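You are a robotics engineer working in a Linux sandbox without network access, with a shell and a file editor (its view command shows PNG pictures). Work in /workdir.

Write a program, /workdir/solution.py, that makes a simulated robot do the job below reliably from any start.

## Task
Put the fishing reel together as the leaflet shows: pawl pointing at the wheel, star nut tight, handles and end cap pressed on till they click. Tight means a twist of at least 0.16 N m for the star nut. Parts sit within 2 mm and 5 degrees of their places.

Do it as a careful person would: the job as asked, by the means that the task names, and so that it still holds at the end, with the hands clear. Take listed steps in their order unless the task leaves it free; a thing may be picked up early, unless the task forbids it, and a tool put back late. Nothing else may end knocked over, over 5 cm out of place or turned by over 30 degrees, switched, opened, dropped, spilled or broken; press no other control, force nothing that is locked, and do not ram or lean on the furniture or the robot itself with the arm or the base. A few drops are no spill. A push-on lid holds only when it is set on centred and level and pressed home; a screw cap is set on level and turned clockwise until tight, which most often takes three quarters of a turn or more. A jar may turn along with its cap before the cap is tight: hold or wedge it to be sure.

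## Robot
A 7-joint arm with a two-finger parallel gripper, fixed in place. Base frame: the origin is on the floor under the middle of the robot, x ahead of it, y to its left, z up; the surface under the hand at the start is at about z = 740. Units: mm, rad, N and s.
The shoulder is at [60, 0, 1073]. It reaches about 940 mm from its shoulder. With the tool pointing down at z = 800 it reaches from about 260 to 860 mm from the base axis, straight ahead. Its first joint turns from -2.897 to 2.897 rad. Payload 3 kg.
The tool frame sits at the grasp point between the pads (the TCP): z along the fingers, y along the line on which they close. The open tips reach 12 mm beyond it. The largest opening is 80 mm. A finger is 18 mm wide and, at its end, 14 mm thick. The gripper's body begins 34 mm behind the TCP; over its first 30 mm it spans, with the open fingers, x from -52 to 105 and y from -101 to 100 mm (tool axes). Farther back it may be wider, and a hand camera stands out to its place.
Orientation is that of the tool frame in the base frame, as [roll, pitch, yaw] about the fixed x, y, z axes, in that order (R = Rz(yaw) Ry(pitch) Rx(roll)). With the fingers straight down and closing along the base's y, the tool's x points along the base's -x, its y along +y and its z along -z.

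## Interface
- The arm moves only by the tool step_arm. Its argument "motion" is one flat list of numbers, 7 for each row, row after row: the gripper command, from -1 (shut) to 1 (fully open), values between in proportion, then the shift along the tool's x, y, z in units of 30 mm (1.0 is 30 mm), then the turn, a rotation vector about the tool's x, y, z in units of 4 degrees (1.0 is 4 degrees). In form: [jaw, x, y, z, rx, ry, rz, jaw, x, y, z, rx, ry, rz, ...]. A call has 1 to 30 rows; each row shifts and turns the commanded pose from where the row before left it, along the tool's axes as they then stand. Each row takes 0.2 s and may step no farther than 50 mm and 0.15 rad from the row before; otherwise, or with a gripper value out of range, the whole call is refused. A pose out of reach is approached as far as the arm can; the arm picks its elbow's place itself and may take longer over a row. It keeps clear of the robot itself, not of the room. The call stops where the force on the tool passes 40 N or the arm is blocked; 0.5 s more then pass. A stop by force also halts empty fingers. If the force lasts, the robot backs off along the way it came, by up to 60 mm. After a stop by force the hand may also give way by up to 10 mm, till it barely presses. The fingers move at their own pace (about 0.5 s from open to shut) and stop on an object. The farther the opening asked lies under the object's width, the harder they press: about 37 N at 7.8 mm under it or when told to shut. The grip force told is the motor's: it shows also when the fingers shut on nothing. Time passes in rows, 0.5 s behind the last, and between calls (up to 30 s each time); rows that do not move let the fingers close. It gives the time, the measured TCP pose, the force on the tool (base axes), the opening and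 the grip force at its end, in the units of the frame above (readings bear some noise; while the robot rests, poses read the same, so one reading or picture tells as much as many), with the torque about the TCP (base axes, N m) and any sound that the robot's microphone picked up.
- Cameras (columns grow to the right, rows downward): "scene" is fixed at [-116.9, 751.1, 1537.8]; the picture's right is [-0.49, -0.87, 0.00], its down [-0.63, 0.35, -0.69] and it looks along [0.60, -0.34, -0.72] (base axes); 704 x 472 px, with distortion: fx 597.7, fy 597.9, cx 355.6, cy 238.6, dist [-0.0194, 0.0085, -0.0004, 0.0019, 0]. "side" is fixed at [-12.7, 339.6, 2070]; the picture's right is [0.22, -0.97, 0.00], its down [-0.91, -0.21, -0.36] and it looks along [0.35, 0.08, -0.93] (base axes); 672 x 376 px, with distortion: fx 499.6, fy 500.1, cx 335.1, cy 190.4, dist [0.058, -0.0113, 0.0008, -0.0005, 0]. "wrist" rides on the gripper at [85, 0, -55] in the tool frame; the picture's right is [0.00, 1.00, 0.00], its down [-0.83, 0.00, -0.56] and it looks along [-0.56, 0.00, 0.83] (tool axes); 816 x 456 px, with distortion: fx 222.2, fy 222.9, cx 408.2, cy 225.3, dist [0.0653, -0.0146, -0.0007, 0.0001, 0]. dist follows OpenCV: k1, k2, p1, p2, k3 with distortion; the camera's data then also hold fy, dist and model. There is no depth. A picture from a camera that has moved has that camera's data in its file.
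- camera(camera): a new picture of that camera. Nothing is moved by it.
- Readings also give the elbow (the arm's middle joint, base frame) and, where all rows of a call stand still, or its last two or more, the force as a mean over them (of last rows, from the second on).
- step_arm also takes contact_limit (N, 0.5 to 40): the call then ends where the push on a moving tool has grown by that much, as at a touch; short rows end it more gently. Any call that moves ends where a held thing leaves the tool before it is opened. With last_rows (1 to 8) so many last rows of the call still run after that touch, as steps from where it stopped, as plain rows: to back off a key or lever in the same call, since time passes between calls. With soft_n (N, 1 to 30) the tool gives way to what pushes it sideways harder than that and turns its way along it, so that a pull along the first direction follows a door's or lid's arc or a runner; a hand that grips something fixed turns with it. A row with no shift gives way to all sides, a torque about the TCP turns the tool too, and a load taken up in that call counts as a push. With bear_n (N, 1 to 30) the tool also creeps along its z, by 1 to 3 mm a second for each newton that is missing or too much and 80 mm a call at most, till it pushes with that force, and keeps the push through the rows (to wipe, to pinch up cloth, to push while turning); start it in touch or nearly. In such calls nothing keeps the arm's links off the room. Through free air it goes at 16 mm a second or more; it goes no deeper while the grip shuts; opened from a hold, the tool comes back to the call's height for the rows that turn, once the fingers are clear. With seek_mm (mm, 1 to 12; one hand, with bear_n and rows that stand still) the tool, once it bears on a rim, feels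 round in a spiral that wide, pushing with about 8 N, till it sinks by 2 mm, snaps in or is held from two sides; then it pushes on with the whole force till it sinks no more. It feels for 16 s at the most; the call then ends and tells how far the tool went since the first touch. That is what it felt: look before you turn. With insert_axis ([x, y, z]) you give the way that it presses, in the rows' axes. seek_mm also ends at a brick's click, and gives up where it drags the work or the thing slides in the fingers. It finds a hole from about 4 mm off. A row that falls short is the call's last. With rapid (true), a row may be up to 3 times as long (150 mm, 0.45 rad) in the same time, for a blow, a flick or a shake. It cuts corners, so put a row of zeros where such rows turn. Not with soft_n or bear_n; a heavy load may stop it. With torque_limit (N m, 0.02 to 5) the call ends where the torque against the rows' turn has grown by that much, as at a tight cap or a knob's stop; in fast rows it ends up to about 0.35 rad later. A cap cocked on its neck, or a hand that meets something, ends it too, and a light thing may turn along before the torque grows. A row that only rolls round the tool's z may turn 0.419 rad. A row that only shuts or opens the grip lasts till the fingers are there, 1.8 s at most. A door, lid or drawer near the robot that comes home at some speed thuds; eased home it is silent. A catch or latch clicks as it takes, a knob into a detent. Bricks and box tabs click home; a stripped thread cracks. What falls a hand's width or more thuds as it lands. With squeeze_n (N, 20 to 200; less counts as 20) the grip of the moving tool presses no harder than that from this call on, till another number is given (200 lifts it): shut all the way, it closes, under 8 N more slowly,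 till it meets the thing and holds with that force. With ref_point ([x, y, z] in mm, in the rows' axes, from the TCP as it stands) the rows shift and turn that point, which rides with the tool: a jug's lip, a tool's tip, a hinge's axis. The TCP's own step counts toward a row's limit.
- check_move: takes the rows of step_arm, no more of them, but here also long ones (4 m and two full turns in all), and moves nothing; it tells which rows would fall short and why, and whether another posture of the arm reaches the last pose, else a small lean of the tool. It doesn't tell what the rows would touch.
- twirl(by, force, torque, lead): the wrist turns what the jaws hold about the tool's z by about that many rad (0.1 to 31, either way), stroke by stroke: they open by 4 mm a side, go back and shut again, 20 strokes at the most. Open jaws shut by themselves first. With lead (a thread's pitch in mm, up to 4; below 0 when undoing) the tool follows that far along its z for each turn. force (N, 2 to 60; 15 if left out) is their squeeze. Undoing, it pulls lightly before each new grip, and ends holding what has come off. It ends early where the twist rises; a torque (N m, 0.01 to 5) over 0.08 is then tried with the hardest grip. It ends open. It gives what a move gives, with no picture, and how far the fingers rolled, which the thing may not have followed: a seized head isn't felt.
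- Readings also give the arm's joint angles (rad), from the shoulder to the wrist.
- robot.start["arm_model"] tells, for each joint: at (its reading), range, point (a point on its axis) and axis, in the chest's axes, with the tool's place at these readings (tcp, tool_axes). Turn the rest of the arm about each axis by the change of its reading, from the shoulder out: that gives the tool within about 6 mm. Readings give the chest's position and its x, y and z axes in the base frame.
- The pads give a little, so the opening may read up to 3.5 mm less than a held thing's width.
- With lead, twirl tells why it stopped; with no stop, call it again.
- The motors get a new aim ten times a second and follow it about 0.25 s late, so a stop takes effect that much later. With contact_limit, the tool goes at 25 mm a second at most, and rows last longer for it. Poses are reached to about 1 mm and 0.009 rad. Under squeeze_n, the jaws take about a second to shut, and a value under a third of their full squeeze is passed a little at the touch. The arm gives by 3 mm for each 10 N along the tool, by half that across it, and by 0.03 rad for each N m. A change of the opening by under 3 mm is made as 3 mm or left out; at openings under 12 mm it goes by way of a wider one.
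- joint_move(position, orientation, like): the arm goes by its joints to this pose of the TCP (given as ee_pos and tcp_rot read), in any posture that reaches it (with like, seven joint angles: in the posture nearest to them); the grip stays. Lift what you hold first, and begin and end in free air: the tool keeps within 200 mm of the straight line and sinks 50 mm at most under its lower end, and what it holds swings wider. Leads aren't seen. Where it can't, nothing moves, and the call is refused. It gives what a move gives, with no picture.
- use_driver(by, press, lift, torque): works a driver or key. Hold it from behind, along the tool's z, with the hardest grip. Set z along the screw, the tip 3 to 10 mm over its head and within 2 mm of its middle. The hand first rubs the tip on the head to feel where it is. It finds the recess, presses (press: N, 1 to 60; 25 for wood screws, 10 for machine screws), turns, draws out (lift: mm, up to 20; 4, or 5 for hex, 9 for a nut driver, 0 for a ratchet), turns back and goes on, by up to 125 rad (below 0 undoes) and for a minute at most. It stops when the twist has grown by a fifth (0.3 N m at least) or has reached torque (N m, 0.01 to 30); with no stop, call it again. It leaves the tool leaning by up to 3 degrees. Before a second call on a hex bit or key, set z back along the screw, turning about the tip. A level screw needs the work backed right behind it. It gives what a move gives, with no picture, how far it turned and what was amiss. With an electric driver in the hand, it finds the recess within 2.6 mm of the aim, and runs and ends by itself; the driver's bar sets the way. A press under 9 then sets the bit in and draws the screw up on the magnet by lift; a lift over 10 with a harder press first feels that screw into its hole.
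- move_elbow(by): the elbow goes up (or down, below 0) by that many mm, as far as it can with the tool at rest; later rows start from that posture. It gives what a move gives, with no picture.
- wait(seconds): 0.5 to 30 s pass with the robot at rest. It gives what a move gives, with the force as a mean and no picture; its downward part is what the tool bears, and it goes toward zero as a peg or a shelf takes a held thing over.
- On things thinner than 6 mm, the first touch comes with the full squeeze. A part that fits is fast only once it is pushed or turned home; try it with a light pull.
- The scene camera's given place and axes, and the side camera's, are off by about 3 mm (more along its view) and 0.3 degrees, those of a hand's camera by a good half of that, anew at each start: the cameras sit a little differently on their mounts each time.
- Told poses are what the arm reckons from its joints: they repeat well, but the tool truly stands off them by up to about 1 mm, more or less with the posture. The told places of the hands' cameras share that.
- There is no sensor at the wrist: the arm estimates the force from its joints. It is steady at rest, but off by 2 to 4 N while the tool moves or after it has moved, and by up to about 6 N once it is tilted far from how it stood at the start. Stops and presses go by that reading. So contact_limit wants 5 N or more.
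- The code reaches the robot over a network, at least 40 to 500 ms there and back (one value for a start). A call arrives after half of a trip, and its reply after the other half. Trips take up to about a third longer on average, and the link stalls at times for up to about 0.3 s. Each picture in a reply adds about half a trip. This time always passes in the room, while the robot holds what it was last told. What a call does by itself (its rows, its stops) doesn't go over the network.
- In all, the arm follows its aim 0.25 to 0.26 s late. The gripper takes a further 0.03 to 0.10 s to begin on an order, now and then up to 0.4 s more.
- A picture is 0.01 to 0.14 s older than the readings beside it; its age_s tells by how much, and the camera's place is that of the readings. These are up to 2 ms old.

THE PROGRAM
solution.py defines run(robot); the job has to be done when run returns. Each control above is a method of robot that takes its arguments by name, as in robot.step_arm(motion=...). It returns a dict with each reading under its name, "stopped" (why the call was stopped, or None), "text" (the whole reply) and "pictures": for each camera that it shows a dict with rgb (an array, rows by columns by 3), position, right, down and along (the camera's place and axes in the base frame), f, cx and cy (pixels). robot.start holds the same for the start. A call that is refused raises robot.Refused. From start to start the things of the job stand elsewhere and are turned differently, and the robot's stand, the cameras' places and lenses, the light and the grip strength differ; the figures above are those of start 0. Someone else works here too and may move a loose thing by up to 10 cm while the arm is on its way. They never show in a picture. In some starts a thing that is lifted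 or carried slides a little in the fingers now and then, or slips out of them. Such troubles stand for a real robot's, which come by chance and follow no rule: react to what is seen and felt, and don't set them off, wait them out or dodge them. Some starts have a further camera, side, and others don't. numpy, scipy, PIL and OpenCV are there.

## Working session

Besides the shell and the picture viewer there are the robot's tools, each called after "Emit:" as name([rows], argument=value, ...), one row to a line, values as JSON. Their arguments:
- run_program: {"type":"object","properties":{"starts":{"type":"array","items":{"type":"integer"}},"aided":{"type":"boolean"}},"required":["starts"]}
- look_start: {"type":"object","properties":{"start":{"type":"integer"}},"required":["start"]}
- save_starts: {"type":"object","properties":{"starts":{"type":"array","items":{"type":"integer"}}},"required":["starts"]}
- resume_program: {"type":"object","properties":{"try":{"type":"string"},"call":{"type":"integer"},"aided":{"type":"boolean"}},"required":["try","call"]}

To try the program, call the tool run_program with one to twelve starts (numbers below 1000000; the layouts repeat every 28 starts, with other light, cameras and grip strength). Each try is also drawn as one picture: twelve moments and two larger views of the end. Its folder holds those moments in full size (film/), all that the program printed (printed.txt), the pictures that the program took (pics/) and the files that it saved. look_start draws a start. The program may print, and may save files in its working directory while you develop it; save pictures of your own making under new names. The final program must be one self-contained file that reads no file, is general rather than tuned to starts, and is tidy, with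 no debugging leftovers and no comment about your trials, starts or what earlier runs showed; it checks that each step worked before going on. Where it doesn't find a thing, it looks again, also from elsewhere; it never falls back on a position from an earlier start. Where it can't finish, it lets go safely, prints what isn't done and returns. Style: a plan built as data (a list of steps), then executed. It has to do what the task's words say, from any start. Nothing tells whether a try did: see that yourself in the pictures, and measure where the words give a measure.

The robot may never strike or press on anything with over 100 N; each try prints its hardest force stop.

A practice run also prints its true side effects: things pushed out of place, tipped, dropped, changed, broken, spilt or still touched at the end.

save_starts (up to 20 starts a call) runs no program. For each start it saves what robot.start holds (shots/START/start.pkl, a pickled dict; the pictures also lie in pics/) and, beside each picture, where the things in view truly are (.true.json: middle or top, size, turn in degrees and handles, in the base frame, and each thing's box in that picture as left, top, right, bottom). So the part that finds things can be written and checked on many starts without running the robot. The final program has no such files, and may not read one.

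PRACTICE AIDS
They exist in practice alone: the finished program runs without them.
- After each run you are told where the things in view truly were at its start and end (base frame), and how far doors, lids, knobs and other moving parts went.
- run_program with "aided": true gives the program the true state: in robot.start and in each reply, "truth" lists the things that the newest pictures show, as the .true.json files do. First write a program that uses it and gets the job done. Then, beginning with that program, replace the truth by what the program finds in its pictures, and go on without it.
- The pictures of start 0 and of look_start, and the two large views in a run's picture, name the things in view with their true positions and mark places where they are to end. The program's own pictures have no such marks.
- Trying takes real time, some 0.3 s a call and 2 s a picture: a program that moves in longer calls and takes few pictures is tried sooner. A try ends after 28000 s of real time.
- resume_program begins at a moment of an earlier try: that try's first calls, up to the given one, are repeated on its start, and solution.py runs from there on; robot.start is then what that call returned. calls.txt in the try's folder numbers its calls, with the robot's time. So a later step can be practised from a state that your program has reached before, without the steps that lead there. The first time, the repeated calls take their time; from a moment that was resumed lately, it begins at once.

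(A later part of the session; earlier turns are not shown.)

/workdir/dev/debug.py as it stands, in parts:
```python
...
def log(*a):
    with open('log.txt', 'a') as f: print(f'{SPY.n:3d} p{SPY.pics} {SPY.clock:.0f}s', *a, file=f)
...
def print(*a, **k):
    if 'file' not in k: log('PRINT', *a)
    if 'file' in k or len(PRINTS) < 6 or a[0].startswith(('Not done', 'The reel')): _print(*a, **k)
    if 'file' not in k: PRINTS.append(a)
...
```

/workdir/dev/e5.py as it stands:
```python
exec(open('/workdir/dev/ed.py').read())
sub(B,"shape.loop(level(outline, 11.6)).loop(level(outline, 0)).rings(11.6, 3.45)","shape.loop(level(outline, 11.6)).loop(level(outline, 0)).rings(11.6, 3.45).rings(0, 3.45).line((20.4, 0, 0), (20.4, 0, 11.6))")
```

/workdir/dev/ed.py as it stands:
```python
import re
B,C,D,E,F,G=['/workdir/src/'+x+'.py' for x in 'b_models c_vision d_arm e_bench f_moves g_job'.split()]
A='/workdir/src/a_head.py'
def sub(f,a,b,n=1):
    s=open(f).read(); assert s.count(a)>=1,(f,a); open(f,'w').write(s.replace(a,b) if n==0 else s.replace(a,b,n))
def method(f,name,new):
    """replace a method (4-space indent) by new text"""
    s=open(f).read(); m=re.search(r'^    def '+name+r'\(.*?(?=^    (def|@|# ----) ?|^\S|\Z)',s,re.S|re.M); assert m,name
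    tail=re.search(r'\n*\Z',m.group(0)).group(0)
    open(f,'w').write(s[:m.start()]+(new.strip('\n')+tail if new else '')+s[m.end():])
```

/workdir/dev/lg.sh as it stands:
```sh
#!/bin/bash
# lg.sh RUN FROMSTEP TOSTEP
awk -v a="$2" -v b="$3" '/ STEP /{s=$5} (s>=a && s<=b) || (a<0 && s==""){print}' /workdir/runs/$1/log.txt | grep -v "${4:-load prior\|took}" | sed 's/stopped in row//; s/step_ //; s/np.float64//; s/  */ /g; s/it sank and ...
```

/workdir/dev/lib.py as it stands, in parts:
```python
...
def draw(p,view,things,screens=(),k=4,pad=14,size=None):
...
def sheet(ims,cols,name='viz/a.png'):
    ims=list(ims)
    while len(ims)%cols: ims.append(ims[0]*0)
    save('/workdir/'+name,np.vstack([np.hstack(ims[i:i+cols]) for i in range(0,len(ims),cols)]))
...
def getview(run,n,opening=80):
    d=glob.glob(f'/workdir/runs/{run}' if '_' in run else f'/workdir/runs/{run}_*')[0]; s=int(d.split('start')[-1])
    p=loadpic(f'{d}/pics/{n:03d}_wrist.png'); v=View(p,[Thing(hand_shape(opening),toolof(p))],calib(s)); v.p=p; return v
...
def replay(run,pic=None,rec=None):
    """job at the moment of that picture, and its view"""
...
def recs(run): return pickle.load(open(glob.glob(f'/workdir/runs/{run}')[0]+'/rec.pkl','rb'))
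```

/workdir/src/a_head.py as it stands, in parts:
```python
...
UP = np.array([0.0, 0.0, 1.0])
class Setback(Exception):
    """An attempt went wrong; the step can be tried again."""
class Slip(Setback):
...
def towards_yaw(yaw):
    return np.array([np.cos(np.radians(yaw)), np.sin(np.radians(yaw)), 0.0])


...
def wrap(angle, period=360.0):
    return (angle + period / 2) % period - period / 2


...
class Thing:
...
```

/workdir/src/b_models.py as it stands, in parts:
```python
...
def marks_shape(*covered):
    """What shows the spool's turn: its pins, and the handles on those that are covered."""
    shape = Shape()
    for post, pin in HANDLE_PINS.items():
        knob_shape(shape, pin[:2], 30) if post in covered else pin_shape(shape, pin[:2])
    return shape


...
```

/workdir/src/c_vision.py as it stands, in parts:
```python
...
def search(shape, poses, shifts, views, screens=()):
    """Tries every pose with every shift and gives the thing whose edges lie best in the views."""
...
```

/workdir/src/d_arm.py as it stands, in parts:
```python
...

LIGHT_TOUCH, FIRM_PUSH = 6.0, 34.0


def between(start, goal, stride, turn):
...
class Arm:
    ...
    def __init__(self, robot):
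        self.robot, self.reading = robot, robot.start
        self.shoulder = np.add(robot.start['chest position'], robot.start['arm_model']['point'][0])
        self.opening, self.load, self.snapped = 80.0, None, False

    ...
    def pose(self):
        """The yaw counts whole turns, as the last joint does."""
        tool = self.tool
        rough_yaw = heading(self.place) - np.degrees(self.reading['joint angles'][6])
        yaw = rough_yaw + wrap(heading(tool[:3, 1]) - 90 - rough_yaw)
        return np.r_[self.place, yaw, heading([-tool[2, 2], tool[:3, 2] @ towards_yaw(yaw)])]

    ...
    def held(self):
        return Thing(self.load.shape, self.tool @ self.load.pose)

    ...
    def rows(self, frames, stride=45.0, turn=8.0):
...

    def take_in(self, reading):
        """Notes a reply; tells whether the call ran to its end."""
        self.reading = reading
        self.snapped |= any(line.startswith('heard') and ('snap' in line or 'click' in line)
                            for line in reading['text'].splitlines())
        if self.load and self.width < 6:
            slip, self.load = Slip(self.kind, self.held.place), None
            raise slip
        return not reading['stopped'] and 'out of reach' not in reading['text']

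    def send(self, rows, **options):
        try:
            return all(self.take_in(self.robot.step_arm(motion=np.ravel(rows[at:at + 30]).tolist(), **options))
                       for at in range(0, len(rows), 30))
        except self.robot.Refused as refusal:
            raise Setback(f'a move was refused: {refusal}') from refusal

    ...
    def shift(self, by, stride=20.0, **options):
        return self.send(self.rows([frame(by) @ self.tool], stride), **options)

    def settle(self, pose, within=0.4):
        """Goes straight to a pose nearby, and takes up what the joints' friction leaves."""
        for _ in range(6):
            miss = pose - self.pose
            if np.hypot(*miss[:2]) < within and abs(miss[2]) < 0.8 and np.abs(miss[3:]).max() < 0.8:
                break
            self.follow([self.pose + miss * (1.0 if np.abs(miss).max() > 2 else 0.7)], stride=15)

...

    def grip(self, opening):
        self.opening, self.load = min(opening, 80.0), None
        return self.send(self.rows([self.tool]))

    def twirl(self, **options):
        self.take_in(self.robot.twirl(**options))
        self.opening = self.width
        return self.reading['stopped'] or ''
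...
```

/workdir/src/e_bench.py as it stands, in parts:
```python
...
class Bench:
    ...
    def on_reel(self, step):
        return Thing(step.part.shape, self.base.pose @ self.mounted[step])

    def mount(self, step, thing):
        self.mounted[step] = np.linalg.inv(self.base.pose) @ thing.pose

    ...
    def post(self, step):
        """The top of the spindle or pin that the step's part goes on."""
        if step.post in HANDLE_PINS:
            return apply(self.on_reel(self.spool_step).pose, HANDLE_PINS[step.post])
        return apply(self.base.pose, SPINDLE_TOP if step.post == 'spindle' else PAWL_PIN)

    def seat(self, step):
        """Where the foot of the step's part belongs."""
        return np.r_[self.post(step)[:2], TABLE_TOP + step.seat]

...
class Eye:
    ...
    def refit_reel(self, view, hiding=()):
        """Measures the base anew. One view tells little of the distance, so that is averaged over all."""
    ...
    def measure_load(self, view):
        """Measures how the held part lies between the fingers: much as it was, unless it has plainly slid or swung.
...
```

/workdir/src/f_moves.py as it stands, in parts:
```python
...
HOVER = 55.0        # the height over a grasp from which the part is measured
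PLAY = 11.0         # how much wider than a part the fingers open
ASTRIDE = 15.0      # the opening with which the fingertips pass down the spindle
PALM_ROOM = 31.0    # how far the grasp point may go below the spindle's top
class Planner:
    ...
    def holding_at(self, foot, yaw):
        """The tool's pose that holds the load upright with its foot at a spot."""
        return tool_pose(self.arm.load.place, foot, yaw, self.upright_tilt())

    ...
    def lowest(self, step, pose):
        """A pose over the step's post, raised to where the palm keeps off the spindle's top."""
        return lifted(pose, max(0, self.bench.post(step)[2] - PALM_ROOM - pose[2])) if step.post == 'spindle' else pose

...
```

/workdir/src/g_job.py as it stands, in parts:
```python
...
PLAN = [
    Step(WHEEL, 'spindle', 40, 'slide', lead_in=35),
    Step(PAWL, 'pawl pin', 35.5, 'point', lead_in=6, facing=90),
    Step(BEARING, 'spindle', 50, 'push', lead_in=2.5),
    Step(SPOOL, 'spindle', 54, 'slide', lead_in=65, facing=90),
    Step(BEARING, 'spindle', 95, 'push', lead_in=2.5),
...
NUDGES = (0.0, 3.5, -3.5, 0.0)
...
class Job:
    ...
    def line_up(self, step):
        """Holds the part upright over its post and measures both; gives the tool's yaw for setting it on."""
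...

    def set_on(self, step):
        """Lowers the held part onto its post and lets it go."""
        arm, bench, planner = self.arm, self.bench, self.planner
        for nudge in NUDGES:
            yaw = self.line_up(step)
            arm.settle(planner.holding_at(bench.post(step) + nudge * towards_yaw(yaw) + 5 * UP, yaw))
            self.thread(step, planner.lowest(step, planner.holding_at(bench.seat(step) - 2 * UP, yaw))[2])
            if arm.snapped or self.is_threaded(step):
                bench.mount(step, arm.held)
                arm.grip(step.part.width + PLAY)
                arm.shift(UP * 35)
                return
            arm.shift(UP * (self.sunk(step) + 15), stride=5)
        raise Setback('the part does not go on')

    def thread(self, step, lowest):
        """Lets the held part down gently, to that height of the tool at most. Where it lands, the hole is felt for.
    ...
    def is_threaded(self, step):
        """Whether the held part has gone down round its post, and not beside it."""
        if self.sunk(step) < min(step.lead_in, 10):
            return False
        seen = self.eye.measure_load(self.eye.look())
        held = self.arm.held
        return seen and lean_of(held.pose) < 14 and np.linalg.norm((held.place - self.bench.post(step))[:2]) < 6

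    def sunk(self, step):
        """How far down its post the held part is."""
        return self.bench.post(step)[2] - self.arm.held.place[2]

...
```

```bash
cd /workdir && grep -h "left the tool" runs/0[23]*/log.txt | sed 's/.* w //' | awk '{print $1}' | sort -n | uniq -c | tr '\n' ' '; echo; for k in 0 1 2 3 5 6 7 8 10; do echo -n "step $k: "; for d in runs/03[456]_*; do awk -v k=$k '/ STEP /{s=$5} s==k && /took w/{w=$NF; on=1} s==k && on && / F \[/{x=$0; sub(/.* w /,"",x); split(x,a," "); if(a[1]>0.5) print int(10*(a[1]-w))/10} /release/{on=0} /PRINT/{on=0}' $d/log.txt; done | sort -n | sed -n '1,3p' | tr '\n' ' '; echo; done; W=150 dev/lg.sh 036_start86 8 8 | grep -v "plan grasp\|base \[" | head -50
```

```text
     26 0.0       1 9.6 
step 0: -26.3 -26.2 -26.2 
step 1: -0.7 -0.7 -0.7 
step 2: 0 0 0 
step 3: 0 0 0 
step 5: -0.6 -0.6 -0.5 
step 6: -0.1 0 0 
step 7: -0.2 -0.2 -0.1 
step 8: -0.2 0 0 
step 10: -0.3 -0.3 -0.1 
265 p43 554s STEP 8 handle on the right pin
268 p44 561s measure handle 0.71 [558.2 145.9 751.4] lean 87 ERR [-0.8 0.9 0.4] tilt 88 dyaw -0
273 p44 568s [558. 138.9 755.2] F [ 1.3 -2.1 -0.1] w 33.0 6: TOUCH 
276 p44 570s plan mounting [623. 428.5 846.7 100. 54.8] 
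279 p45 580s load [0.43, 0.69] [14.2 0.2 18.1] [622.7 435.3 878.7] lean 2 ERR [-0.3 3.3 0.7] tilt 1
283 p45 585s [623.5 424.5 863. ] F [-0.3 -2.5 -2. ] w 21.4 9: TOUCH 
283 p45 585s seek from [ 0.4 -0.3 0. ]
285 p45 605s [629.3 416.7 853.4] F [ 4.8 -7.3 11.7] w 21.7 
287 p45 607s plan mounting [622. 424.7 846.5 90. 56. ] 
289 p46 609s load [0.29, 0.54] [ 2.6 -1.3 26.6] [623.1 437.5 882. ] lean 28 ERR [0.1 3.5 1. ] tilt 33
289 p46 609s PRINT handle on the right pin: the part has swung round between the fingers
290 p46 609s plan parking [575. 250. 764.9 60. 28.7] 
293 p46 618s [574.6 249.9 764.9] F [ 0.8 -0.2 -0.8] w 21.6 14: TOUCH 
293 p46 618s release [ -40.8 -173.5 -100.2]
298 p47 622s measure handle 0.53 [581.4 257. 755.5] lean 0 ERR [0.4 0. 0.5] tilt 0
305 p47 630s plan mounting [621.9 431.7 847.3 110. 29.9] 
307 p48 635s load [0.59, 0.65] [11.1 -0.6 20.4] [622.7 432. 878.9] lean 1 ERR [-0.3 1. -0.1] tilt 0
310 p48 642s [622.9 431.3 850.6] F [ 2.3 -2. 2.5] w 21.3 6: TOUCH 
311 p49 642s load [0.67, 0.69] [10.9 -0.3 20.5] [623.2 431.6 842.9] lean 0 ERR [ 0.2 0.6 -0.1] tilt 1
311 p49 642s release [ 0.7 -0.5 -13.1]
314 p50 644s inspect 0.77 -0.4 [624.1 432.9 839.1] lean 0 ERR [0.1 1.9 0.1] tilt 0
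315 p50 644s plan pressing [622. 432.2 867. 40. 0. ] 
322 p50 655s [622.9 432.5 865.3] F [ 1.1 -2.5 10.9] w 0.0 
323 p50 656s [624. 432.2 865.2] F [ 1.4 -3.3 13.6] w 0.0 
324 p50 656s [624.3 432.2 865. ] F [ 1.6 -4.1 16.7] w 0.0 
325 p50 657s [624.6 432.2 864.9] F [ 0.8 -4.8 20.1] w 0.0 
326 p50 658s [624.8 432.2 864.7] F [ 1.2 -5.5 23.4] w 0.0 
327 p50 659s [625. 432.4 864.6] F [ 0.2 -6.2 26.9] w 0.0 
328 p50 660s [625.2 432.5 864.6] F [-0.2 -6.6 28.7] w 0.0 
329 p50 661s pressed -2.4
330 p51 661s inspect 0.24 None None
331 p51 661s plan viewing [630.4 441.1 916.5 30. 0. ] 
333 p52 664s inspect 0.11 None None
333 p52 664s PRINT handle on the right pin: the part is not on its post
334 p52 664s plan viewing [630.4 441.1 916.5 30. 0. ] 
336 p53 667s inspect 0.12 None None
339 p54 672s measure handle 0.89 [624.6 434.2 838.2] lean 0 ERR [-0.4 2.2 -0.8] tilt 1
342 p55 677s measure handle 0.83 [625. 434.5 838.2] lean 0 ERR [ 0. 2.5 -0.8] tilt 1
350 p55 686s plan mounting [630.5 440.9 846.3 120. 29.6] 
352 p56 688s load [0.55, 0.55] [10.9 -0.4 18.2] [631.4 440.5 878.9] lean 1 ERR [-0.6 1.5 -0.1] tilt 1
355 p56 695s [632.8 445.9 845.2] F [-0.3 -1.3 1.4] w 22.5 6: TOUCH 
356 p57 695s load [0.51, 0.51] [11. -0.2 18.1] [633.4 445.3 839.5] lean 0 ERR [-0.6 1.3 -0.5] tilt 1
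356 p57 695s release [ -0. 0.6 -16.5]
359 p58 698s inspect 0.67 1.3 [632.9 445.1 840.8] lean 1 ERR [-0.1 1.1 -0.2] tilt 0
360 p58 698s plan pressing [633.5 444.9 867. 40. 0. ] 
367 p58 710s [634. 445.7 865.8] F [ 2. -1.3 8.8] w 0.0 
368 p58 710s [634.1 446.3 865.7] F [ 0.9 -2.3 12.1] w 0.0 
369 p58 711s [634.1 446.2 865.4] F [ 0.7 -2.3 13.6] w 0.0 
370 p58 712s [635. 445.4 864.8] F [ 2.5 -3.8 16. ] w 0.0 ['heard: snap'] 
371 p58 713s pressed -2.2
```

```bash
cd /workdir && export OMP_NUM_THREADS=1; cat > /tmp/e.py <<'E'
exec(open('/workdir/dev/ed.py').read())
sub(D,"""    \"\"\"Moves the tool, always from its measured pose. load is the held thing, in the tool's axes.\"\"\"""",
"""    \"\"\"Moves the tool, always from its measured pose. load is the held thing, in the tool's axes;
    gripped is the opening at which the fingers last came to rest.\"\"\"""")
sub(D,"self.opening, self.load, self.snapped = 80.0, None, False","self.opening, self.gripped, self.load, self.snapped = 80.0, 80.0, None, False")
method(D,'take_in','''
    def take_in(self, reading):
        """Notes a reply; tells whether the call ran to its end. After a slip the fingers open, lest they hold a post."""
        self.reading = reading
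        self.snapped |= any(line.startswith('heard') and ('snap' in line or 'click' in line)
                            for line in reading['text'].splitlines())
        if self.load and (self.width < 0.75 * self.gripped - 1 or 'left the tool' in (reading['stopped'] or '')):
            slip = Slip(self.kind, self.held.place)
            self.grip(self.gripped + PLAY)
            raise slip
        return not reading['stopped'] and 'out of reach' not in reading['text']
''')
method(D,'grip','''
    def grip(self, opening):
        self.opening, self.load = min(opening, 80.0), None
        done = self.send(self.rows([self.tool]))
        self.gripped = self.width
        return done
''')
sub(D,"LIGHT_TOUCH, FIRM_PUSH = 6.0, 34.0\n","LIGHT_TOUCH, FIRM_PUSH = 6.0, 34.0\nPLAY = 11.0         # how much wider than a part the fingers open\n")
sub(F,"PLAY = 11.0         # how much wider than a part the fingers open\n","")
method(G,'set_on','''
    def set_on(self, step):
        """Lowers the held part onto its post and lets it go: once it is round the post, or will not lift off it again."""
        arm, bench, planner = self.arm, self.bench, self.planner
        for nudge in NUDGES:
            yaw = self.line_up(step)
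            arm.settle(planner.holding_at(bench.post(step) + nudge * towards_yaw(yaw) + 5 * UP, yaw))
            self.thread(step, planner.lowest(step, planner.holding_at(bench.seat(step) - 2 * UP, yaw))[2])
            if arm.snapped or self.is_threaded(step) or not arm.shift(UP * (self.sunk(step) + 15), stride=3, contact_limit=FIRM_PUSH - 7):
                bench.mount(step, arm.held)
                arm.grip(step.part.width + PLAY)
                arm.shift(UP * 35)
                return
        raise Setback('the part does not go on')
''')
E
python3 /tmp/e.py; grep -n "contact_limit" src/*.py | wc -l; W=170 dev/lg.sh 036_start86 8 8 | grep "base \[" | head -8;  W=170 dev/lg.sh 036_start92 0 0 | tail -3
```

```text
9
279 p45 580s base [587.2 473.5 740. ] 44.6 [85.1] [90]
307 p48 635s base [587.7 473.8 740. ] 44.9 [85.1] [100]
314 p50 644s base [587.2 473.7 740. ] 44.9 [85.1] [102]
330 p51 661s base [587.1 473.8 740. ] 45.0 [97.9] [103]
333 p52 664s base [587.2 473.7 740. ] 45.0 [97.9] [103]
336 p53 667s base [587.3 473.4 740. ] 45.0 [97.9] [103]
352 p56 688s base [587.5 473.6 740. ] 45.0 [102.9] [103]
359 p58 698s base [587.6 473.7 740. ] 45.0 [102.9] [102]
 63 p10 87s [581.1 469. 863.1] F [ 2.5 4.6 -4.2] w 9.6 2: the force on the tool passed its limit at 48 N (the readings are from after the stop) 
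 63 p10 87s PRINT withdrawing: the arm was stopped on its way
 63 p10 87s PRINT Not done: click wheel on the spindle, pawl on the pawl pin, bearing on the spindle, spool on the spindle, bearing on the spindle, washer on the spindle,
```

```bash
cd /workdir && for d in runs/03[456]_*; do python3 - $d <<'E'
import sys,re
d=sys.argv[1]; out=[]; s=None
for l in open(d+'/log.txt'):
    m=re.search(r'STEP (\d+)',l)
    if m: s=int(m[1])
    m=re.search(r'base \[.*\] \S+ \[(\S+)\] \[(\S+)\]',l)
    if m and s>=7:
        e=(float(m[1])-float(m[2])+90)%180-90
        if abs(e)>2.2: out.append(f'{s}:{l.split()[1]}:{e:.0f}')
if out: print(d[-11:],*out)
E
done; W=170 dev/lg.sh 036_start86 6 7 | grep "base \[\|twirl"
```

```text
034_start60 8:p48:3
034_start67 9:p61:-2
034_start68 9:p75:2
034_start72 8:p54:-3 9:p60:3
034_start73 8:p49:2
034_start76 8:p47:-3 9:p53:3
035_start56 9:p60:-2
035_start64 8:p54:-4 8:p55:-3
035_start69 9:p88:2
035_start71 8:p50:3 9:p56:-2
035_start77 7:p38:2 9:p53:6
035_start78 8:p49:3
035_start79 9:p55:-3
035_start80 8:p46:-4
035_start81 8:p49:-2 8:p50:-2 8:p51:2
035_start82 8:p51:-4
035_start83 8:p48:3
035_start84 9:p53:4
036_start86 7:p43:-5 8:p45:-5 8:p48:-15 8:p50:-17 8:p51:-5 8:p52:-5 8:p53:-5 8:p59:-4
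036_start87 8:p49:2
036_start94 8:p47:-3 9:p53:3
036_start95 9:p55:-2
036_start96 8:p52:-4 9:p58:-2
225 p36 342s base [587.4 473.5 740. ] 45.0 [89.9] [90]
233 p38 354s base [587.4 473.5 740. ] 45.1 [89.9] [90]
248 p40 373s base [587.6 473.3 740. ] 45.0 [89.9] [90]
256 p42 382s base [587.6 473.3 740. ] 45.0 [90.3] [90]
261 p42 439s twirl [586.7 473.6 875.1] F [ 2.7 -1.7 -0.3] w 65.0 12.566
262 p42 493s twirl [587.2 474.1 872.3] F [ 0.6 -2.5 0.1] w 65.0 12.566
263 p42 553s twirl [586.6 473. 870.7] F [ 0.3 -1. -0.3] w 65.0 the twist at the wrist rose to the torque asked for 11.921
265 p43 554s base [587.5 473.5 740. ] 45.0 [85.1] [90]
```

```bash
cd /workdir/dev && export OMP_NUM_THREADS=1; cat > t41.py <<'E'
from lib import *
import re
from multiprocessing import Pool
def job(d):
    out=[]; name=d.split('/')[-1]; R={r['pic']:r for r in recs(name) if r['tag']=='look'}; L=open(d+'/log.txt').read()
    for m in re.finditer(r' p(\d+) \S+ +base \[.*\] \S+ \[(\S+)\] \[(\S+)\]',L):
        p=int(m[1]); r=R[p]
        if r['step']<7: continue
        j,v=replay(name,rec=r)
        if j.arm.pose[4]>=30: continue
        T=[t for t in r['truth'] if 'spool' in t['name']][0]; e0=wrap(j.bench.on_reel(PLAN[3]).yaw-T['yaw'],180)
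        if j.arm.load: j.eye.measure_load(v)
        j.eye.refit_reel(v,[j.arm.held] if j.arm.load else [])
        tag='insp' if re.search(rf' p{p} \S+ +inspect',L) else 'load' if j.arm.load else 'look'
        out.append((f"{tag}{r['step']}",name[-10:],p,round(e0,1),round(wrap(j.bench.on_reel(PLAN[3]).yaw-T['yaw'],180),1)))
    return out
with Pool(2) as P: A=sum(P.map(job,[d for g in sys.argv[1].split(',') for d in sorted(glob.glob('/workdir/runs/'+g))]),[])
for k in sorted({a[0] for a in A}):
    e=np.abs([a[4] for a in A if a[0]==k]); print(k,len(e),'median',np.median(e).round(1),'>2:',(e>2).sum(),[f'{a[1]}:{a[2]} {a[3]}>{a[4]}' for a in A if a[0]==k and abs(a[4])>3])
E
python3 t41.py '03[456]_*'; cat > t42.py <<'E'
from lib import *
ims=[]
for a in sys.argv[1:]:
    run,p=a.split(':'); j,v=replay(run,int(p)); j.eye.refit_reel(v,[j.arm.held] if j.arm.load else []); sp=j.bench.on_reel(PLAN[3])
    ims.append(draw(v.p,v,[Thing(marks_shape(),sp.pose),sp],size=450,pad=10))
sheet(ims,3)
E
python3 t42.py 036_start86:43 036_start86:48 035_start77:53
```

```text
insp10 62 median 0.3 >2: 0 []
insp7 64 median 0.3 >2: 1 ['36_start86:43 0.3>-4.9']
insp8 50 median 2.0 >2: 24 ['34_start72:54 -0.5>-3.5', '35_start64:54 -0.4>-4.7', '35_start64:55 -4.7>-3.2', '35_start80:46 -2.9>-4.5', '35_start82:51 -2.5>-4.1', '36_start86:50 -17.1>-17.1', '36_start86:51 -18.1>-5.1', '36_start86:52 -5.1>-5.1', '36_start86:53 -5.1>-5.1', '36_start86:59 -0.1>-4.4', '36_start94:47 0.3>-3.5', '36_start96:52 -0.1>-4.1']
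insp9 36 median 1.4 >2: 13 ['34_start76:53 -0.8>3.2', '35_start77:53 0.8>5.8', '35_start84:53 1.6>4.0']
load10 31 median 0.2 >2: 0 []
load7 32 median 0.2 >2: 1 []
load8 2 median 7.6 >2: 1 ['36_start86:48 -15.3>-15.1']
look8 34 median 0.5 >2: 0 []
look9 32 median 0.2 >2: 0 []
```

View /workdir/viz/a.png

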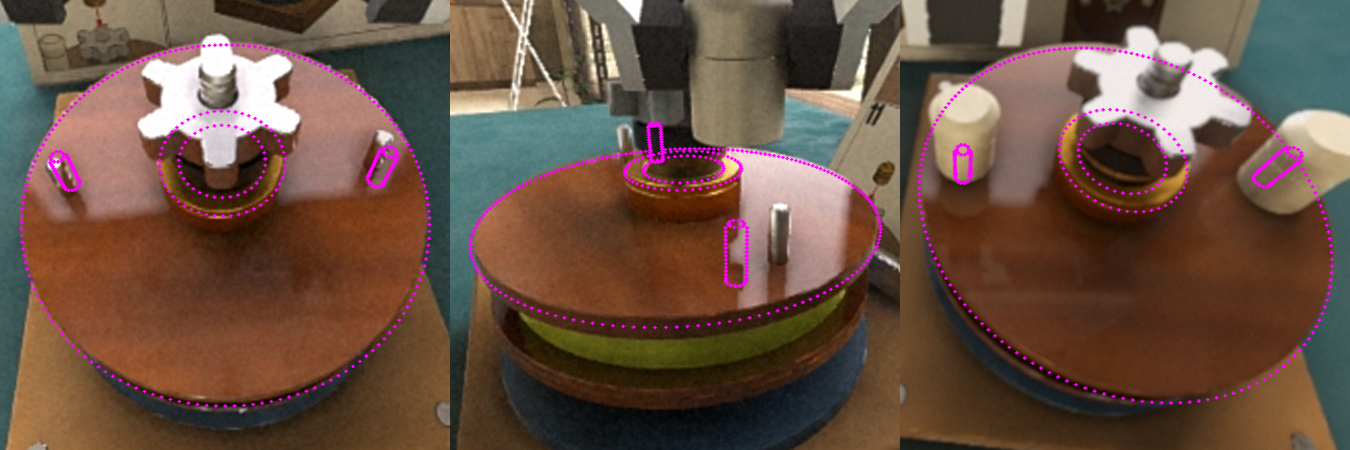

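```bash
cd /workdir; wc -l src/*.py; cat src/g_job.py
```

```text
  200 src/a_head.py
  222 src/b_models.py
  215 src/c_vision.py
  154 src/d_arm.py
  271 src/e_bench.py
  192 src/f_moves.py
  450 src/g_job.py
 1704 total

# ---------------------------------------------------------------- the job

@dataclass(eq=False)
class Step:
    """Set a part on a post and finish it. seat: the height of its foot over the table when it is home.
    lead_in: how far down the post it goes without a firm push. facing: its yaw on the base, where that matters."""
    part: Kind
    post: str
    seat: float
    finish: str
    lead_in: float
    facing: float = None

    def __str__(self):
        return f'{self.part.name} on the {self.post}'


PLAN = [
    Step(WHEEL, 'spindle', 40, 'slide', lead_in=35),
    Step(PAWL, 'pawl pin', 35.5, 'point', lead_in=6, facing=90),
    Step(BEARING, 'spindle', 50, 'push', lead_in=2.5),
    Step(SPOOL, 'spindle', 54, 'slide', lead_in=65, facing=90),
    Step(BEARING, 'spindle', 95, 'push', lead_in=2.5),
    Step(WASHER, 'spindle', 103, 'slide', lead_in=30),
    Step(COLLAR, 'spindle', 107, 'slide', lead_in=26),
    Step(NUT, 'spindle', 116, 'tighten', lead_in=10),
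    Step(HANDLE, 'right pin', 84, 'crank', lead_in=10),
    Step(HANDLE, 'left pin', 84, 'crank', lead_in=10),
    Step(CAP, 'spindle', 131, 'click', lead_in=2.5),
]

# Rounds of outlooks over the table: (radius, bearing from the reel's, the tool's yaw from that bearing, tilt).
BEHIND = [(740, 15, -75, -15), (740, -15, 75, -15)]
OUTLOOKS = [
    [(470, -24, 0, -15), (470, 0, 0, -15), (470, 24, 0, -15)],
    [(620, 22, -60, -15), (600, 0, 0, -25), (620, -22, 60, -15)],
    [(420, -45, 0, -30), (410, 0, 0, -30), (420, 45, 0, -30)],
    BEHIND,
]
OUTLOOK_HEIGHT = 290.0
# Where a hole is sought, one try after the other, along the line of sight: the camera is least sure of that.
NUDGES = (0.0, 3.5, -3.5, 0.0)
ATTEMPTS = 6
SEAT_DOUBT = 3.5    # how far above its seat a part that is home may be seen or felt
NUT_TORQUE, NUT_PITCH = 0.3, 1.5


class Job:
    def __init__(self, robot):
        self.arm, self.bench = Arm(robot), Bench()
        self.eye, self.planner = Eye(self.arm, self.bench), Planner(self.arm, self.bench)
        self.searches = 0

    def needed(self, pose, purpose):
        if pose is None:
            raise Setback(f'no pose for {purpose} is in reach')
        return pose

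    # ---- finding things

    def outlook(self, bearing, radius, turn=0, yaw=0, tilt=-15):
        place = radius * towards_yaw(bearing + turn) + UP * (TABLE_TOP + OUTLOOK_HEIGHT)
        return np.r_[place, bearing + turn + yaw, tilt]

    def look_round(self, bearing, outlooks):
        """Pictures from those of the outlooks that are in reach. Till the table is known, the hand swings round high over it."""
        arm, views = self.arm, []
        for outlook in outlooks:
            pose = self.outlook(bearing, *outlook)
            swing = np.linspace(heading(arm.place), heading(pose), int(abs(heading(pose) - heading(arm.place)) / 50) + 2)
            route = self.planner.route(pose) if self.bench.leaflet else [*(self.outlook(via, 470) for via in swing[1:-1]), pose]
            if route and arm.can_follow(route):
                arm.follow(route)
                views.append(self.eye.look())
        return views or [self.eye.look()], 700 * towards_yaw(bearing)

    def find_base(self, bearing):
        for turn in (0, -35, 35, 70, -70):
            views, middle = self.look_round(bearing + turn, OUTLOOKS[0][1:2])
            for score, base in Chart(views, middle, 700).find(BASE, 1):
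                if score > LIKELY:
                    return base
        raise Setback('the reel base is not seen')

    def survey(self):
        """Finds the base, the rack and the leaflet, and sights the parts."""
        bench = self.bench
        self.arm.grip(80)
        self.eye.calibrate()
        bearing = heading(self.find_base(heading(self.arm.place)).place)
        for outlooks in OUTLOOKS[:3]:
            views, middle = self.look_round(bearing, outlooks)
            if self.eye.find_fixtures(views, middle):
                on_rack = [(LIKELY, kind, Thing(kind.shape, ridge)) for kind, ridge in zip((BEARING, WASHER, BEARING), bench.ridges())]
                return self.sight(PARTS, views + self.look_round(bearing, BEHIND)[0], middle, on_rack)
        raise Setback('the base, the rack or the leaflet is not seen')

    def sight(self, kinds, views, middle, hints=()):
        """Notes where parts of these kinds seem to lie: first as many as are missing, then a spare sighting of each.
        Every sighting is checked from close by before it is used."""
        bench, chart = self.bench, self.eye.chart(views, middle, 600)
        sightings = [(score, kind, thing) for kind in kinds for score, thing in chart.find(kind, 4) if bench.is_free(kind, thing)]
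        for kind in kinds:
            bench.loose[kind] = []
        for spare, (score, kind, thing) in itertools.product((0, 1), sorted([*sightings, *hints], key=lambda sighting: -sighting[0])):
            taken = any(old.shape.gap(old.pose, kind.middle(thing)[None]) < 4 for other in kinds for old in bench.loose[other])
            if not taken and len(bench.loose[kind]) < bench.missing(kind) + spare * (score > SURE or len(kinds) == 1):
                bench.loose[kind].append(thing)

    def next_guess(self, kind):
        """Where to look for a part next. Without a sighting, the table is looked over again, each time from elsewhere."""
        bench = self.bench
        while not bench.loose[kind]:
            self.searches += 1
            if self.searches > 2 * len(OUTLOOKS):
                raise Setback(f'no {kind.name} is seen')
            self.sight([kind], *self.look_round(heading(bench.base.place), OUTLOOKS[self.searches % len(OUTLOOKS)]))
            if kind in (BEARING, WASHER) and not bench.loose[kind]:
                bench.loose[kind].append(Thing(kind.shape, bench.ridges()[1]))
        return bench.loose[kind][0]

    # ---- taking and laying down

    def fetch(self, kind):
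        """Ends with a part of this kind held so that it can be mounted."""
        arm, bench, planner, measured, looks = self.arm, self.bench, self.planner, None, 0
        for _ in range(20):
            thing = self.next_guess(kind)
            arm.opening = kind.width + PLAY
            grasp = planner.grasp(kind, thing, True)
            mountable = grasp is not None
            grasp = grasp if mountable else planner.grasp(kind, thing, False)
            if thing is measured and grasp is None:
                tipping = kind.is_on_edge(thing) and planner.tipping(kind, thing)
                self.tip_over(kind, thing, *tipping) if tipping else self.drag(kind, thing)
            elif thing is measured and (looks > 2 or np.abs(arm.pose - lifted(grasp, HOVER)).max() < 9):
                self.take(kind, thing, grasp)
                if mountable:
                    return
                self.lay_down()
            else:
                looks = looks + 1 if thing is measured else 1
                measured = self.examine(kind, thing, planner.viewing(kind.middle(thing)) if grasp is None else lifted(grasp, HOVER))
        raise Setback(f'no {kind.name} could be taken')

    def examine(self, kind, guess, outlook):
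        """Replaces a guess by the part that is seen there from the outlook, if there is one."""
        if outlook is not None:
            self.planner.travel(outlook)
        self.bench.loose[kind].remove(guess)
        thing = None if outlook is None else self.eye.locate(kind, guess)
        if thing:
            self.bench.note(kind, thing)
        return thing

    def drag(self, kind, thing):
        """Draws a hemmed-in part into the open, with the fingertips on its top."""
        arm, planner = self.arm, self.planner
        arm.opening = 0.0
        dragging = planner.dragging(kind, thing)
        if dragging is None:
            self.bench.loose[kind].remove(thing)
        pose, way = self.needed(dragging, f'freeing the {kind.name}')
        planner.travel(lifted(pose, 8))
        arm.settle(lifted(pose, 6))
        arm.shift(-9 * UP, stride=1, contact_limit=LIGHT_TOUCH)
        arm.draw(way)
        arm.shift(UP * 30)
        self.bench.loose[kind][0] = Thing(kind.shape, frame(way) @ thing.pose)

    def tip_over(self, kind, thing, grasp, brink):
        """Lets a part that stands on its side tip flat off the rack's edge."""
        self.take(kind, thing, grasp)
        self.set_down(brink, kind.height + 2 * PLAY)

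    def take(self, kind, thing, grasp):
        """Closes the fingers on a part and lifts it. For a thin one they first feel their way right down."""
        arm, on_edge = self.arm, kind.is_on_edge(thing)
        width = kind.height if on_edge else kind.width
        arm.opening = width + PLAY
        self.planner.travel(lifted(grasp, HOVER))
        arm.follow([lifted(grasp, 22)], stride=20)
        if not arm.shift(grasp[:3] - arm.place, stride=5, contact_limit=10) and arm.place[2] > grasp[2] + 2.5:
            raise Setback(f'the fingers landed on something beside the {kind.name}')
        arm.settle(grasp, within=0.8)
        if grasp[2] > apply(thing.pose, UP * kind.hold)[2] + 1.5 and not on_edge:
            arm.shift(-5 * UP, stride=1, contact_limit=LIGHT_TOUCH)
        if not arm.grip(0) or abs(arm.width + 1 - width) > 4:
            arm.grip(width + PLAY)
            raise Setback(f'the fingers did not close on the {kind.name}')
        pose = np.linalg.inv(arm.tool) @ thing.pose
        if not on_edge:
            squared = Rotation.align_vectors([pose[:3, 2] * [1, 0, 1]], [pose[:3, 2]])[0].as_matrix()
            pose[:3, :3], pose[1, 3] = squared @ pose[:3, :3], 0
        arm.load = Thing(kind.shape, pose)
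        self.bench.loose[kind].remove(thing)
        arm.shift(UP * 20, stride=10)

    def lay_down(self):
        self.set_down(self.needed(self.planner.parking(), f'laying the {self.arm.kind.name} down'), self.arm.kind.width + PLAY)

    def set_down(self, pose, opening):
        arm = self.arm
        self.planner.travel(lifted(pose, 22))
        arm.settle(lifted(pose, 22), within=0.6)
        arm.shift(-26 * UP, stride=2, contact_limit=LIGHT_TOUCH)
        self.bench.note(arm.kind, arm.held)
        arm.grip(opening)
        arm.shift(UP * 30)

    def make_room(self, step):
        """Shifts the parts that the step's part would shut in once it is mounted."""
        bench = self.bench
        seated = Thing(step.part.shape, frame(bench.seat(step), bench.base.yaw + step.facing))
        for kind in dict.fromkeys(later.part for later in PLAN[PLAN.index(step) + 1:]):
            for thing in [thing for thing in bench.loose[kind] if np.linalg.norm(thing.place - bench.base.place) < 200]:
                bench.mount(step, seated)
                shut_in = self.planner.grasp(kind, thing, True) is None and self.planner.grasp(kind, thing, False) is None
                bench.unmount(step)
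                if shut_in:
                    bench.loose[kind].sort(key=lambda other: other is not thing)
                    self.fetch(kind)
                    self.lay_down()

    # ---- mounting

    def line_up(self, step):
        """Holds the part upright over its post and measures both; gives the tool's yaw for setting it on."""
        arm, bench, planner = self.arm, self.bench, self.planner
        for _ in range(3):
            yaw = self.needed(planner.mounting(step), f'setting the {step}')[3]
            planner.travel(planner.holding_at(bench.post(step) + 22 * UP, yaw))
            view = self.eye.look()
            if not self.eye.measure_load(view) or lean_of(arm.held.pose) > 25:
                break
            self.eye.refit_reel(view, [arm.held])
            if lean_of(arm.held.pose) < 5:
                return yaw
        raise Setback('the part has swung round between the fingers')

    def set_on(self, step):
        """Lowers the held part onto its post and lets it go: once it is round the post, or will not lift off it again."""
        arm, bench, planner = self.arm, self.bench, self.planner
        for nudge in NUDGES:
            yaw = self.line_up(step)
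            arm.settle(planner.holding_at(bench.post(step) + nudge * towards_yaw(yaw) + 5 * UP, yaw))
            self.thread(step, planner.lowest(step, planner.holding_at(bench.seat(step) - 2 * UP, yaw))[2])
            if arm.snapped or self.is_threaded(step) or not arm.shift(UP * (self.sunk(step) + 15), stride=3, contact_limit=FIRM_PUSH - 7):
                bench.mount(step, arm.held)
                arm.grip(step.part.width + PLAY)
                arm.shift(UP * 35)
                return
        raise Setback('the part does not go on')

    def thread(self, step, lowest):
        """Lets the held part down gently, to that height of the tool at most. Where it lands, the hole is felt for.
        A part that the post stops cannot be above it, whatever was measured."""
        arm = self.arm
        arm.snapped = False
        if arm.shift(-11 * UP, stride=1, contact_limit=LIGHT_TOUCH):
            arm.shift((lowest - arm.place[2]) * UP, stride=2.5, contact_limit=LIGHT_TOUCH)
        arm.load.pose[:3, 3] += np.clip(self.sunk(step), -2.5, 0) * UP @ arm.tool[:3, :3]
        caught = self.sunk(step) < step.lead_in and arm.seek()
        if (caught or self.sunk(step) > 1.8) and self.sunk(step) < 6:
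            arm.shift(-10 * UP, stride=1, contact_limit=2.5 * LIGHT_TOUCH)

    def is_threaded(self, step):
        """Whether the held part has gone down round its post, and not beside it."""
        if self.sunk(step) < min(step.lead_in, 10):
            return False
        seen = self.eye.measure_load(self.eye.look())
        held = self.arm.held
        return seen and lean_of(held.pose) < 14 and np.linalg.norm((held.place - self.bench.post(step))[:2]) < 6

    def sunk(self, step):
        """How far down its post the held part is."""
        return self.bench.post(step)[2] - self.arm.held.place[2]

    def inspect(self, step):
        """How far the step's part is above its seat."""
        thing = self.eye.inspect(step, self.eye.look()) or self.look_at_post(step)
        if thing is None:
            raise Setback('the part is not on its post')
        return thing.place[2] - self.bench.seat(step)[2]

    def look_at(self, spot):
        self.arm.opening = 60.0
        self.planner.travel(self.needed(self.planner.viewing(spot + UP), 'looking at the reel'))
        return self.eye.look()

    def look_at_post(self, step):
        return self.eye.inspect(step, self.look_at(self.bench.post(step)))

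    def press(self, step, height, beyond=3.0):
        """Pushes the part's top down to a height with the fingertips, and on till it snaps or bears a firm push,
        but no farther than so much beyond. Gives how far above that height they stopped."""
        arm, bench = self.arm, self.bench
        pose = self.needed(self.planner.pressing(step, height), f'pressing the {step}')
        above = lifted(pose, max(bench.post(step)[2], bench.on_reel(step).place[2] + step.part.height) + 7 - height)
        self.planner.travel(above)
        arm.settle(above, within=0.6)
        rest = arm.force[2]
        arm.shift(pose[:3] - arm.place, stride=3, contact_limit=FIRM_PUSH - 7)
        for _ in range(80):
            enough = FIRM_PUSH if arm.place[2] > pose[2] + 0.5 else FIRM_PUSH - 6
            if arm.snapped or arm.force[2] - rest > enough or arm.place[2] < pose[2] - beyond or not arm.shift(-2 * UP):
                break
        short = arm.place[2] - pose[2]
        arm.shift((above[2] - arm.place[2] + 30) * UP)
        return short

    def slide(self, step):
        """Sees that the part has slid home by itself, and pushes it there if it has not."""
        if self.inspect(step) > SEAT_DOUBT:
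            self.push(step)

    def push(self, step):
        """Pushes the part down to its seat and feels that it is there."""
        home = self.bench.seat(step)[2] + step.part.height
        under_palm = self.bench.post(step)[2] - PALM_ROOM - 12
        above_seat = self.inspect(step)
        self.arm.opening = ASTRIDE if step.post == 'spindle' else 0.0
        if step.post == 'spindle' and home < under_palm < home + above_seat - 15:
            self.press(step, under_palm, beyond=-13)
        short = self.press(step, home)
        if short > SEAT_DOUBT or (short < -2 and self.inspect(step) > SEAT_DOUBT):
            raise Setback('the part does not go down to its seat')

    def point(self, step):
        """Turns the part on its pin till it faces the right way. What one turn falls short by is added to the next."""
        arm, bench, lost = self.arm, self.bench, 0.0
        self.slide(step)
        for good_enough in (2.5, 2.5, 2.5, 3, 3.5, 4, 4):
            facing, miss = bench.base.yaw + step.facing, -bench.turn_of(step, 360)
            if abs(miss) < good_enough:
                return
            yaw = arm.yaws_at(bench.seat(step), [facing - np.clip(miss, -20, 20)])[0]
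            grasp = np.r_[bench.seat(step) + UP * step.part.hold, yaw, step.part.tilts[1]]
            arm.opening = step.part.width + 2 * PLAY
            self.planner.travel(lifted(grasp, 25))
            arm.settle(grasp)
            arm.grip(0)
            arm.follow([arm.pose + [0, 0, 0, np.clip(miss + lost, -35, 35), 0]])
            arm.grip(step.part.width + PLAY)
            arm.shift(UP * 35)
            self.inspect(step)
            if abs(miss) < 15:
                lost = np.clip(lost - bench.turn_of(step, 360), -8, 8)
        raise Setback('the part does not point the right way')

    def tighten(self, step):
        """Turns the nut down its thread till it bears the twist."""
        arm, bench = self.arm, self.bench
        self.inspect(step)
        nut = bench.on_reel(step)
        yaw = bench.base.yaw + wrap(nut.yaw - bench.base.yaw, step.part.period)
        grasp = np.r_[bench.post(step)[:2], nut.place[2] + step.part.hold, yaw, 0]
        arm.opening = step.part.width + PLAY
        self.planner.travel(lifted(grasp, 25))
        arm.settle(grasp)
        tight = any('rose to the torque' in arm.twirl(by=4 * np.pi, force=15, torque=NUT_TORQUE, lead=NUT_PITCH) for _ in range(5))
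        arm.shift(UP * 40)
        if not tight or self.inspect(step) > SEAT_DOUBT:
            raise Setback('the nut is not tight')

    def click(self, step):
        """Presses the part on till it is heard to click, and feels and sees that it is there."""
        self.inspect(step)
        self.arm.opening = 0.0
        short = self.press(step, self.bench.seat(step)[2] + step.part.height)
        self.inspect(step)
        if short > SEAT_DOUBT or not self.arm.snapped:
            raise Setback('the part has not clicked home')

    def crank(self, step):
        """Clicks a handle on, and by it turns the spool back where that has crept round."""
        arm, bench = self.arm, self.bench
        self.click(step)
        bench.seated(step)
        for _ in range(4):
            self.eye.refit_reel(self.look_at(apply(bench.base.pose, SPINDLE_TOP)))
            turn = bench.turn_of(bench.spool_step, 180)
            if abs(turn) < 2.5:
                return
            arm.opening = step.part.width + PLAY
            spot = bench.seat(step) + UP * step.part.hold
            options = [(0, np.r_[spot, yaw, 0]) for yaw in arm.yaws_at(spot, range(0, 360, 15))]
            grasp = self.needed(self.planner.roomiest(options, arm.opening, bench.cloud(step), spot[2] - 12), 'turning the spool')
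            self.planner.travel(lifted(grasp, 30))
            arm.settle(grasp)
            arm.grip(0)
            arm.follow([np.r_[apply(frame(bench.base.place, back), arm.place - bench.base.place), grasp[3:]]
                        for back in np.linspace(0, -turn, int(abs(turn) / 4) + 2)[1:]], stride=2)
            arm.grip(step.part.width + PLAY)
            arm.shift(UP * 45)
        raise Setback('the spool does not stay turned as the leaflet shows')

    # ---- carrying the plan out

    def perform(self, step):
        """Carries out one step. stray: a part that has left the hand, and the place near which it must be."""
        arm, bench, stray = self.arm, self.bench, None
        arm.snapped = False
        for _ in range(ATTEMPTS):
            self.searches = 0
            try:
                if arm.load:
                    self.lay_down()
                if not (stray and self.look_at_post(step)):
                    if stray:
                        bench.dropped(*stray)
                    stray = None
                    if step.part is SPOOL:
                        self.make_room(step)
                    self.fetch(step.part)
                    self.set_on(step)
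                    stray = step.part, bench.post(step)
                getattr(self, step.finish)(step)
                return bench.seated(step)
            except Setback as setback:
                print(f'{step}: {setback}')
                if isinstance(setback, Slip):
                    stray = setback.kind, setback.place
        raise Setback(f'gave up after {ATTEMPTS} attempts')

    def withdraw(self):
        """Lays down what is still held and takes the hand away."""
        for _ in range(ATTEMPTS):
            try:
                if self.arm.load:
                    self.lay_down()
                if self.bench.base:
                    self.planner.travel(self.outlook(heading(self.bench.base.place), 470))
                return
            except Setback as setback:
                print(f'withdrawing: {setback}')


def run(robot):
    job, steps = Job(robot), list(PLAN)
    try:
        job.survey()
        while steps:
            job.perform(steps[0])
            steps.pop(0)
    except Exception as trouble:
        print(f'Stopped: {trouble!r}')
    job.withdraw()
    print('Not done: ' + ', '.join(map(str, steps)) if steps else 'The reel is put together.')
```

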